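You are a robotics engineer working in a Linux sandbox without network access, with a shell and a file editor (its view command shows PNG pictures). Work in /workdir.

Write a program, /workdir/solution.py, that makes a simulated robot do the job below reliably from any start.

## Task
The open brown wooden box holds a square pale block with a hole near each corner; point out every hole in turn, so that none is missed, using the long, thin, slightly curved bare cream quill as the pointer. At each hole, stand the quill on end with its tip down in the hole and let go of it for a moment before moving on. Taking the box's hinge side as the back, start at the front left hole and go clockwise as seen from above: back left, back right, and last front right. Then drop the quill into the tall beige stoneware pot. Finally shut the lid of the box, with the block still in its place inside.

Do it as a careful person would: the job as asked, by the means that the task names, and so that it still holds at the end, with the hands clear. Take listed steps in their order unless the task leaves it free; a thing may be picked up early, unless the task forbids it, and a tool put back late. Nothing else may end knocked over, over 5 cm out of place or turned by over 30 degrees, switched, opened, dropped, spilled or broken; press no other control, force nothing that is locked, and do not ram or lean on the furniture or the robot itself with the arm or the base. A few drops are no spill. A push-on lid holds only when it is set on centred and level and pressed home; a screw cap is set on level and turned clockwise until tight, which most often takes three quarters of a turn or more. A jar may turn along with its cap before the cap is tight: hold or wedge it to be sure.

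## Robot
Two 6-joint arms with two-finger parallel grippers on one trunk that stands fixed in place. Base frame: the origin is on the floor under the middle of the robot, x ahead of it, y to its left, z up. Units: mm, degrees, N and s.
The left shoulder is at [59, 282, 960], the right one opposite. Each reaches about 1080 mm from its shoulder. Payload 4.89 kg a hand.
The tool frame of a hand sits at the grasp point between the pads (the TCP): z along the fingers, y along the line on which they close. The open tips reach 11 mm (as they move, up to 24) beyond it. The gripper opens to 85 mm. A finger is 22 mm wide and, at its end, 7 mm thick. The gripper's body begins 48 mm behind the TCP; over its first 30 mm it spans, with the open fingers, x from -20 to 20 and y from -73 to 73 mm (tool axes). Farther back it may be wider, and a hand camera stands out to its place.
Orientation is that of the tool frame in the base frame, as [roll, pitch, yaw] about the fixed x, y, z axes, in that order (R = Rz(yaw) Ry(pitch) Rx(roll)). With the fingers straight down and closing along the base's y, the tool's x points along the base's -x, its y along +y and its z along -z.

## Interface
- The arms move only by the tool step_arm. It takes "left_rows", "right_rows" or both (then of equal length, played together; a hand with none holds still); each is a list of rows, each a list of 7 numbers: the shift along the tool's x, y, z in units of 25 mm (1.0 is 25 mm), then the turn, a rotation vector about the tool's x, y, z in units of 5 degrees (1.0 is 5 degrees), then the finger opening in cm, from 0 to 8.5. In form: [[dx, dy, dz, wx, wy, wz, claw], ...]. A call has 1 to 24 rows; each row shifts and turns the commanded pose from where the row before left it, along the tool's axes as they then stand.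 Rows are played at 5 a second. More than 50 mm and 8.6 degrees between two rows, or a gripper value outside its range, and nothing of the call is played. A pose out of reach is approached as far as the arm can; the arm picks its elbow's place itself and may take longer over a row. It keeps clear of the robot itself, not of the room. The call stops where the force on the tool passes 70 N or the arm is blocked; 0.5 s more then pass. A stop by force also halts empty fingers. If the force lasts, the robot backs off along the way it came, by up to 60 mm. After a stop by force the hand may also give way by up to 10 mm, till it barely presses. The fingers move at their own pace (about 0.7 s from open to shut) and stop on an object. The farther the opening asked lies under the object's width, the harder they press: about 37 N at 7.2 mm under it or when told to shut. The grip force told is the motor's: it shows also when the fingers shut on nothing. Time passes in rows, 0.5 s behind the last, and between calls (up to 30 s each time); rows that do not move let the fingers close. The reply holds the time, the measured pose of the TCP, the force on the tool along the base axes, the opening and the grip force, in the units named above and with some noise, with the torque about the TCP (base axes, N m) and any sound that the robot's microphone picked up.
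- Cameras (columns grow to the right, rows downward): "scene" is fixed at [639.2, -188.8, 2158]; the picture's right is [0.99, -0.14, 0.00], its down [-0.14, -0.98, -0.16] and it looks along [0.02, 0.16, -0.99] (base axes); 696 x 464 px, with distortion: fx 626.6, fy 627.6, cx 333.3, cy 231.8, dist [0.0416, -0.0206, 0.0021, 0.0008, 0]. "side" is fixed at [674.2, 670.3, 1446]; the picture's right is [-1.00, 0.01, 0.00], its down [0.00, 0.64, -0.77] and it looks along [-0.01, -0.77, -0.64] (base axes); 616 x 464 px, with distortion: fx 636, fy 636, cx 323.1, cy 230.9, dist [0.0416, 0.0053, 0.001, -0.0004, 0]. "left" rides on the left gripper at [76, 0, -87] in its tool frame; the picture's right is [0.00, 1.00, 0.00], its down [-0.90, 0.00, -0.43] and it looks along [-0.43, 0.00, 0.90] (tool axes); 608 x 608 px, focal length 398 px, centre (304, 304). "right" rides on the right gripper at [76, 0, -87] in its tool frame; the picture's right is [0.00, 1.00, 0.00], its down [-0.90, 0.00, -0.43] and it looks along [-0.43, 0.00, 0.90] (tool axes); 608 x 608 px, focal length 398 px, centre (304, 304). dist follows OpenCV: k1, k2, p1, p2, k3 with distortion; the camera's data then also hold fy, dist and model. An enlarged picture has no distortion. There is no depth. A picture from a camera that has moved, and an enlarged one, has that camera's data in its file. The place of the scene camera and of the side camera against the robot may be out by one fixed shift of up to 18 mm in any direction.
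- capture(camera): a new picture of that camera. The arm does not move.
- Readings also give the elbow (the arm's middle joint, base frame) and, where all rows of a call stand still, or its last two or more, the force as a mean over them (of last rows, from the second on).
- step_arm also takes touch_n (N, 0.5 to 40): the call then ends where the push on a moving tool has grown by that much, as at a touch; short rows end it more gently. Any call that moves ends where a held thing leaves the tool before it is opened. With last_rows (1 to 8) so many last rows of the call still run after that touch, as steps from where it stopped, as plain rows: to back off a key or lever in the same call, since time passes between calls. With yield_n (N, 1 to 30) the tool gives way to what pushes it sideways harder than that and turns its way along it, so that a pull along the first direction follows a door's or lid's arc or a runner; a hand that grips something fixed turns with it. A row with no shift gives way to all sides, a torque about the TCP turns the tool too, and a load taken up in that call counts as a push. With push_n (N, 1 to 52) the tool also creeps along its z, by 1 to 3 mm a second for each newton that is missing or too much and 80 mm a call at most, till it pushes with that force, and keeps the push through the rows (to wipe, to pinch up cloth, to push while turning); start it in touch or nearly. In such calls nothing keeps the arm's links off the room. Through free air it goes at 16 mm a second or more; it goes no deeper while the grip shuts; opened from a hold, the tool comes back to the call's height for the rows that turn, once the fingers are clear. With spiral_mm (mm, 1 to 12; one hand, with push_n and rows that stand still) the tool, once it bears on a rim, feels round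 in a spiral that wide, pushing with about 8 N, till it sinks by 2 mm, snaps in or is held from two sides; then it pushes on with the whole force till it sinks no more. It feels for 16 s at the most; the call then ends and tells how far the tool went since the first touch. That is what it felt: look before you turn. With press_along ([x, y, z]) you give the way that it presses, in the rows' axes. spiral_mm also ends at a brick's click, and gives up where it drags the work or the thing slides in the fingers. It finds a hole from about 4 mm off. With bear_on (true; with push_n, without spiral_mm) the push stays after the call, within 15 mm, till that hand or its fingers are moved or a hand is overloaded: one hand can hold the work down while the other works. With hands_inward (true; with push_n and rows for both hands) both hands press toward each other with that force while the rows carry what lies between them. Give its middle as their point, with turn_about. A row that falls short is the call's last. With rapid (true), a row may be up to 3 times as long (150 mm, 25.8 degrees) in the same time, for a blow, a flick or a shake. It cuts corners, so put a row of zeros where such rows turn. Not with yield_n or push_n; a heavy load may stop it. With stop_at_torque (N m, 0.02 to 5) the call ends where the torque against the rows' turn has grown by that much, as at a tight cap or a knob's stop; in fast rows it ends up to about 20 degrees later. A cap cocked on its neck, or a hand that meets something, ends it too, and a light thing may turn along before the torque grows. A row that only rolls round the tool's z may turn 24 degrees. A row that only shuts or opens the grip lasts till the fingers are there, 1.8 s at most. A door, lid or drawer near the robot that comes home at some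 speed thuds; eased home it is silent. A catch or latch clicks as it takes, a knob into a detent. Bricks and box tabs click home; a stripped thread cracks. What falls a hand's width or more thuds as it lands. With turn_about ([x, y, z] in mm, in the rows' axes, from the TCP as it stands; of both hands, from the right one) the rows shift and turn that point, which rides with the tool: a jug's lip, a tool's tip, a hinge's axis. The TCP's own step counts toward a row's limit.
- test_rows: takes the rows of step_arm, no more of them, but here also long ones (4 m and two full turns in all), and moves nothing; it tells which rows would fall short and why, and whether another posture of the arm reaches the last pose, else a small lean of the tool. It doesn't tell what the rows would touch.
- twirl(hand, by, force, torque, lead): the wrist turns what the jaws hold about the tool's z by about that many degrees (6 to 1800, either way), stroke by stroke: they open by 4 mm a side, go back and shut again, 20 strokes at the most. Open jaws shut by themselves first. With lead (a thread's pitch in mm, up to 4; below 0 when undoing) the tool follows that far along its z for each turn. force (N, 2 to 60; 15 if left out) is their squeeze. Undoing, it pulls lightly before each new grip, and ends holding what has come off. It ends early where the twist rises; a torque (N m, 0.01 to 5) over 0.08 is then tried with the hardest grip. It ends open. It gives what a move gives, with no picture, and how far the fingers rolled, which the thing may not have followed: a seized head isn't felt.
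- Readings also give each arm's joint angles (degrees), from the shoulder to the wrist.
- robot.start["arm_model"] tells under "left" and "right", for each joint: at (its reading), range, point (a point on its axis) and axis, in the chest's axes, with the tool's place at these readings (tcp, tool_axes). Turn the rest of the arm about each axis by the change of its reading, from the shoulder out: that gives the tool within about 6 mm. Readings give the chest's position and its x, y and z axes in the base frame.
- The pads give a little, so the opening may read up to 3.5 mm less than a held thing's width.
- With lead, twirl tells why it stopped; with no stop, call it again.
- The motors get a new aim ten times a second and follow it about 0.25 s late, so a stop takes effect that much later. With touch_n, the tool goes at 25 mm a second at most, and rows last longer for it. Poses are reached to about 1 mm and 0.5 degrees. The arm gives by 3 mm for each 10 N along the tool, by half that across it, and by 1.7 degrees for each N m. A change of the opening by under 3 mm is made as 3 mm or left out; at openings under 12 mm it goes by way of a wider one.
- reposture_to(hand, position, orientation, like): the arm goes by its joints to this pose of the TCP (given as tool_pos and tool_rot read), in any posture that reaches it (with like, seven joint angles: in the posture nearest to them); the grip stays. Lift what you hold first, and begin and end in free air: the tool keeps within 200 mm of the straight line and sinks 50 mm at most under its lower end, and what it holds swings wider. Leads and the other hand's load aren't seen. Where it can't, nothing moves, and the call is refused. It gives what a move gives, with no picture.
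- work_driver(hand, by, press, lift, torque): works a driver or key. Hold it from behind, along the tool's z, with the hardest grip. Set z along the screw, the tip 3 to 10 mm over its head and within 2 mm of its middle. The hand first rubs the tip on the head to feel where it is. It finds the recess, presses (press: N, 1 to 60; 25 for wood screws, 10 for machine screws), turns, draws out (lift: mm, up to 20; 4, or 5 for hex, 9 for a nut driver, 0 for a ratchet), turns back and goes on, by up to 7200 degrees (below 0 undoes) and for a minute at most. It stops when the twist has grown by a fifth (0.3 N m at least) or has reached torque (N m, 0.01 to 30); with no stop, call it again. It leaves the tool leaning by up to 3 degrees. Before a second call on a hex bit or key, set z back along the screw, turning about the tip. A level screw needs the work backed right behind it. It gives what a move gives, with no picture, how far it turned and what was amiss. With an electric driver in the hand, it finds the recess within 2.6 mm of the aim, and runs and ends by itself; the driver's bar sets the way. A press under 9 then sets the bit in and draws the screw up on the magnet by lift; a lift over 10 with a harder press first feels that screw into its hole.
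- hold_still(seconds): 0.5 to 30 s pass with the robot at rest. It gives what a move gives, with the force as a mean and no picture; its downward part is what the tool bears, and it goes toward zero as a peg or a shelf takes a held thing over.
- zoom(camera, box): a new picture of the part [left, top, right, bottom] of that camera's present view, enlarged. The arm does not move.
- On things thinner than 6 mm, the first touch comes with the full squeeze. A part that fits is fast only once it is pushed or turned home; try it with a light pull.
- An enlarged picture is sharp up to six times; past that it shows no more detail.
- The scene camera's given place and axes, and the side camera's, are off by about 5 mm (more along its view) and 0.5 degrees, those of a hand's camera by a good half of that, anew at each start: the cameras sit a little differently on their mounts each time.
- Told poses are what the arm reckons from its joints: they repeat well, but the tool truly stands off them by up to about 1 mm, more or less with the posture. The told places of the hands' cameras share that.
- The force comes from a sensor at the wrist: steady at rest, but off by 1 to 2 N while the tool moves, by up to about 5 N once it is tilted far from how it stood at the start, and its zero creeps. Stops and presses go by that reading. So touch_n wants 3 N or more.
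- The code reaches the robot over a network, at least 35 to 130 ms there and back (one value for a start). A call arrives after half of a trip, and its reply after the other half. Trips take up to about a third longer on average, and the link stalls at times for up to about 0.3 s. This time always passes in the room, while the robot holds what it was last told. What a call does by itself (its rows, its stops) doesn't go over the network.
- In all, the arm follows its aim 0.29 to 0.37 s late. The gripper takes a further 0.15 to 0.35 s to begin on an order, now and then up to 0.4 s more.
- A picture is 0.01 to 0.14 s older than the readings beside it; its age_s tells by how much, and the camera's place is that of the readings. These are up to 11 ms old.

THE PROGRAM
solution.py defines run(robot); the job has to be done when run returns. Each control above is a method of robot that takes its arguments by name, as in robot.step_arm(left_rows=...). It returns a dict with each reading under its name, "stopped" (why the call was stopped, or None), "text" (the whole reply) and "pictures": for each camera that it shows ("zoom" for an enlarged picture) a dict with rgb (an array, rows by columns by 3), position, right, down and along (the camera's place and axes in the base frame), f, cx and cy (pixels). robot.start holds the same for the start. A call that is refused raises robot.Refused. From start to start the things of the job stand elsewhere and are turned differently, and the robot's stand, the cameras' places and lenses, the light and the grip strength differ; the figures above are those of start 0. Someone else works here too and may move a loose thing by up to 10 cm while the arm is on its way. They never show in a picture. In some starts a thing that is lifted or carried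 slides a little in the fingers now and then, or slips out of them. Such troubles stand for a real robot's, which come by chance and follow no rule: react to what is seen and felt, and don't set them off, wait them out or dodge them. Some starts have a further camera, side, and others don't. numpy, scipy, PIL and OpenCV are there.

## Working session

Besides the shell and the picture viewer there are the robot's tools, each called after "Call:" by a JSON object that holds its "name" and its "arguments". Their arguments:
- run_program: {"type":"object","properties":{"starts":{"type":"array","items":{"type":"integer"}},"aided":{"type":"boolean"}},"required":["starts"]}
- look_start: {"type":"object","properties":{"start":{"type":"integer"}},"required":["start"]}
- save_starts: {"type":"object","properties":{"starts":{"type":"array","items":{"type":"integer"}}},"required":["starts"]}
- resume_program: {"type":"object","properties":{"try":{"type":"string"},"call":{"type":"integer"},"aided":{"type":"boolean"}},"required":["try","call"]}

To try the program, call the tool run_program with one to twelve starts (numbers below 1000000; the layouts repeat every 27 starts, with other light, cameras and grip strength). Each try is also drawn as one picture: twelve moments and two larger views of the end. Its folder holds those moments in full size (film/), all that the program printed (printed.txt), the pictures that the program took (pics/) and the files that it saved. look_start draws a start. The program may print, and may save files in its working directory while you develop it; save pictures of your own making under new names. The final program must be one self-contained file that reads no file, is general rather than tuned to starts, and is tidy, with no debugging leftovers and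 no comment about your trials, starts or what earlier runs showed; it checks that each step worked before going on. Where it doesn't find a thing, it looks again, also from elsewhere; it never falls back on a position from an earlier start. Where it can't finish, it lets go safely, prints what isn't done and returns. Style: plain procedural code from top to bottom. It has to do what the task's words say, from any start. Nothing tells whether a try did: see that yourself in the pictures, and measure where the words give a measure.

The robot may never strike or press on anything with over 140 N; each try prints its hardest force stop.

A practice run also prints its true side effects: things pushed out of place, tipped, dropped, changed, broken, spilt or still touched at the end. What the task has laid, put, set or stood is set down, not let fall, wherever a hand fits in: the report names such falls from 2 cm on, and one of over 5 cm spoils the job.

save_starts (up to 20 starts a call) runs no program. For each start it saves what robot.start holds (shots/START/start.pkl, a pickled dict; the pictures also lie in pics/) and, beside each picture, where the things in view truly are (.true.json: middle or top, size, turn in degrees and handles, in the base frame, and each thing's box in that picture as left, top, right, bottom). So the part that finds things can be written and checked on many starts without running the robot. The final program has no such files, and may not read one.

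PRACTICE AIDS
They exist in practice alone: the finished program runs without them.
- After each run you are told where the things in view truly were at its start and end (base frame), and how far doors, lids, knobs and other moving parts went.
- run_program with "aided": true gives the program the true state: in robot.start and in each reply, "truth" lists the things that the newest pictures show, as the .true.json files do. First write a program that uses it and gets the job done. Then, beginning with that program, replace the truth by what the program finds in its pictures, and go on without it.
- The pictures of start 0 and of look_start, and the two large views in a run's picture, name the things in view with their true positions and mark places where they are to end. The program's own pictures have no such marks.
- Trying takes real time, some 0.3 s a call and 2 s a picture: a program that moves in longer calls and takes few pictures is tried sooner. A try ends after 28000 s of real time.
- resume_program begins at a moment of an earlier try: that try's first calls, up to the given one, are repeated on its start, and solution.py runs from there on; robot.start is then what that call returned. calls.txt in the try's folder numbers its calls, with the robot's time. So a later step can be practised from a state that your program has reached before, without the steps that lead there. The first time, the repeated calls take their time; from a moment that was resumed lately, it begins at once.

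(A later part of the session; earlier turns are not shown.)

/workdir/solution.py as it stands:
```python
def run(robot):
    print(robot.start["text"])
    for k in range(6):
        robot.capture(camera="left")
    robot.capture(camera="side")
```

Call:
{"name": "resume_program", "arguments": {"try": "079_start70016", "call": 59}}

```text
start 70016: the program ran to its end; ended at 131 s after 7 calls; force stops 0; side effects: quill upright curved is still touched; picture: runs/081_start70016/film.png
truly, at the start (base frame, mm): curved long quill middle [682.0, 106.0, 762.0], turned 26.0 degrees; first jig hole top [761.0, 269.0, 771.0], turned -90.0 degrees; third jig hole top [799.0, 269.0, 771.0], turned -90.0 degrees; fourth jig hole top [799.0, 231.0, 771.0], turned -90.0 degrees; second jig hole top [761.0, 231.0, 771.0], turned -90.0 degrees; stoneware feather pot middle [775.0, -81.0, 822.0], turned -115.0 degrees; chair box lid middle [832.0, 250.0, 882.0], turned to 92.1 degrees (shut 0.0, open 105.0); wooden chair box middle [780.0, 250.0, 795.0], turned -90.0 degrees; four-hole leg jig middle [780.0, 250.0, 774.0], turned -90.0 degrees
truly, at the end (base frame, mm): curved long quill middle [693.0, 106.0, 830.0], turned 25.0 degrees; first jig hole top [761.0, 269.0, 771.0], turned -90.0 degrees; third jig hole top [799.0, 269.0, 771.0], turned -90.0 degrees; fourth jig hole top [799.0, 231.0, 771.0], turned -90.0 degrees; second jig hole top [761.0, 231.0, 771.0], turned -90.0 degrees; stoneware feather pot middle [775.0, -81.0, 822.0], turned -115.0 degrees; chair box lid middle [832.0, 250.0, 882.0], turned to 92.1 degrees (shut 0.0, open 105.0); wooden chair box middle [780.0, 250.0, 795.0], turned -90.0 degrees; four-hole leg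 jig middle [780.0, 250.0, 774.0], turned -90.0 degrees; dark grey feather middle [932.0, 90.0, 763.0], turned 65.0 degrees; thick quill rail middle [981.0, 135.0, 762.0], turned -112.0 degrees; small spotted feather middle [1010.0, 124.0, 763.0], turned 6.0 degrees; thin clear quill tube middle [1042.0, 99.0, 761.0], turned -54.0 degrees; pointed clear quill tube middle [1040.0, 168.0, 762.0], turned -92.0 degrees; barred wing feather middle [1019.0, -14.0, 764.0], turned -21.0 degrees; tan downy feather middle [1045.0, 12.0, 764.0], turned -12.0 degrees
truly, parts that move: chair box lid turns from 0 (shut) to 105 (open) degrees: 92.1 at the start, 92.1 to 92.1 on the way, 92.1 at the end
t: 129.9
left_tool_pos: [726.1, 118.8, 854.2]
left_tool_rot: [-180.0, -15.2, -152.8]
left_force: [0.2, 0.2, 0.1]
left_moment: [0.0, 0.01, 0.01]
left_gripper_width: 2.9
left_grasp_force: 37.4
left_joint angles: [10.7, 45.1, 0.0, 67.7, 100.6, 80.8, 36.9]
left_elbow: [354.0, 356.9, 1260.2]
right_tool_pos: [469.8, -479.3, 1132.8]
right_tool_rot: [-179.8, -0.3, 179.9]
right_force: [-0.2, 0.2, -0.6]
right_moment: [-0.04, -0.03, 0.01]
right_gripper_width: 85.2
right_grasp_force: 0.1
right_joint angles: [-26.9, -13.5, 0.0, 103.2, 89.5, 90.3, -26.9]
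right_elbow: [-25.2, -369.0, 1373.1]
left joints allow a turn about the tool's z of: [210.0, -130.0]
chest position: [-0.0, -0.0, 960.0]
chest axes: [[1.0, 0.0, 0.0], [0.0, 1.0, 0.0], [0.0, 0.0, 1.0]]
```

Call:
{"name": "resume_program", "arguments": {"try": "079_start70016", "call": 60}}

```text
start 70016: the program ran to its end; ended at 132 s after 7 calls; force stops 0; side effects: quill upright curved is still touched; picture: runs/082_start70016/film.png
truly, at the start (base frame, mm): curved long quill middle [682.0, 106.0, 762.0], turned 26.0 degrees; first jig hole top [761.0, 269.0, 771.0], turned -90.0 degrees; third jig hole top [799.0, 269.0, 771.0], turned -90.0 degrees; fourth jig hole top [799.0, 231.0, 771.0], turned -90.0 degrees; second jig hole top [761.0, 231.0, 771.0], turned -90.0 degrees; stoneware feather pot middle [775.0, -81.0, 822.0], turned -115.0 degrees; chair box lid middle [832.0, 250.0, 882.0], turned to 92.1 degrees (shut 0.0, open 105.0); wooden chair box middle [780.0, 250.0, 795.0], turned -90.0 degrees; four-hole leg jig middle [780.0, 250.0, 774.0], turned -90.0 degrees
truly, at the end (base frame, mm): curved long quill middle [693.0, 106.0, 830.0], turned 25.0 degrees; first jig hole top [761.0, 269.0, 771.0], turned -90.0 degrees; third jig hole top [799.0, 269.0, 771.0], turned -90.0 degrees; fourth jig hole top [799.0, 231.0, 771.0], turned -90.0 degrees; second jig hole top [761.0, 231.0, 771.0], turned -90.0 degrees; stoneware feather pot middle [775.0, -81.0, 822.0], turned -115.0 degrees; chair box lid middle [832.0, 250.0, 882.0], turned to 92.1 degrees (shut 0.0, open 105.0); wooden chair box middle [780.0, 250.0, 795.0], turned -90.0 degrees; four-hole leg jig middle [780.0, 250.0, 774.0], turned -90.0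 degrees; dark grey feather middle [932.0, 90.0, 763.0], turned 65.0 degrees; thick quill rail middle [981.0, 135.0, 762.0], turned -112.0 degrees; small spotted feather middle [1010.0, 124.0, 763.0], turned 6.0 degrees; thin clear quill tube middle [1042.0, 99.0, 761.0], turned -54.0 degrees; pointed clear quill tube middle [1040.0, 168.0, 762.0], turned -92.0 degrees; barred wing feather middle [1019.0, -14.0, 764.0], turned -21.0 degrees; tan downy feather middle [1045.0, 12.0, 764.0], turned -12.0 degrees
truly, parts that move: chair box lid turns from 0 (shut) to 105 (open) degrees: 92.1 at the start, 92.1 to 92.1 on the way, 92.1 at the end
t: 131.3
left_tool_pos: [726.1, 118.8, 854.1]
left_tool_rot: [-180.0, -15.1, -152.8]
left_force: [0.5, 0.1, -0.1]
left_mean force: [0.31, 0.17, -0.06]
left_moment: [0.0, 0.06, 0.01]
left_gripper_width: 2.9
left_grasp_force: 37.9
left_joint angles: [10.7, 45.1, 0.0, 67.7, 100.7, 80.8, 36.9]
left_elbow: [354.1, 357.0, 1260.1]
right_tool_pos: [469.5, -479.1, 1132.8]
right_tool_rot: [-179.8, -0.3, 179.9]
right_force: [0.1, 0.2, -0.7]
right_mean force: [-0.04, 0.07, -0.56]
right_moment: [-0.05, 0.02, 0.01]
right_gripper_width: 85.2
right_grasp_force: 0.0
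right_joint angles: [-26.9, -13.5, 0.0, 103.2, 89.5, 90.3, -26.9]
right_elbow: [-24.9, -369.1, 1372.9]
left joints allow a turn about the tool's z of: [210.0, -130.0]
chest position: [-0.0, -0.0, 960.0]
chest axes: [[1.0, 0.0, 0.0], [0.0, 1.0, 0.0], [0.0, 0.0, 1.0]]
```

```bash
cd /workdir && cp dev/final_v5.txt solution.py && cmp solution.py runs/079_start70025/solution.py && cmp solution.py runs/078_start60039/solution.py && echo "identical to the file tried in runs 078 and 079" && python3 -m py_compile solution.py && python3 /tmp/lint.py; grep -nE 'open\(|imread|imwrite|pickle|truth' solution.py | grep -v 'def \|\.open\b' ; wc -l solution.py
```

```text
identical to the file tried in runs 078 and 079
unused top {'run'}
S never read set() never set set()
1922 solution.py
```

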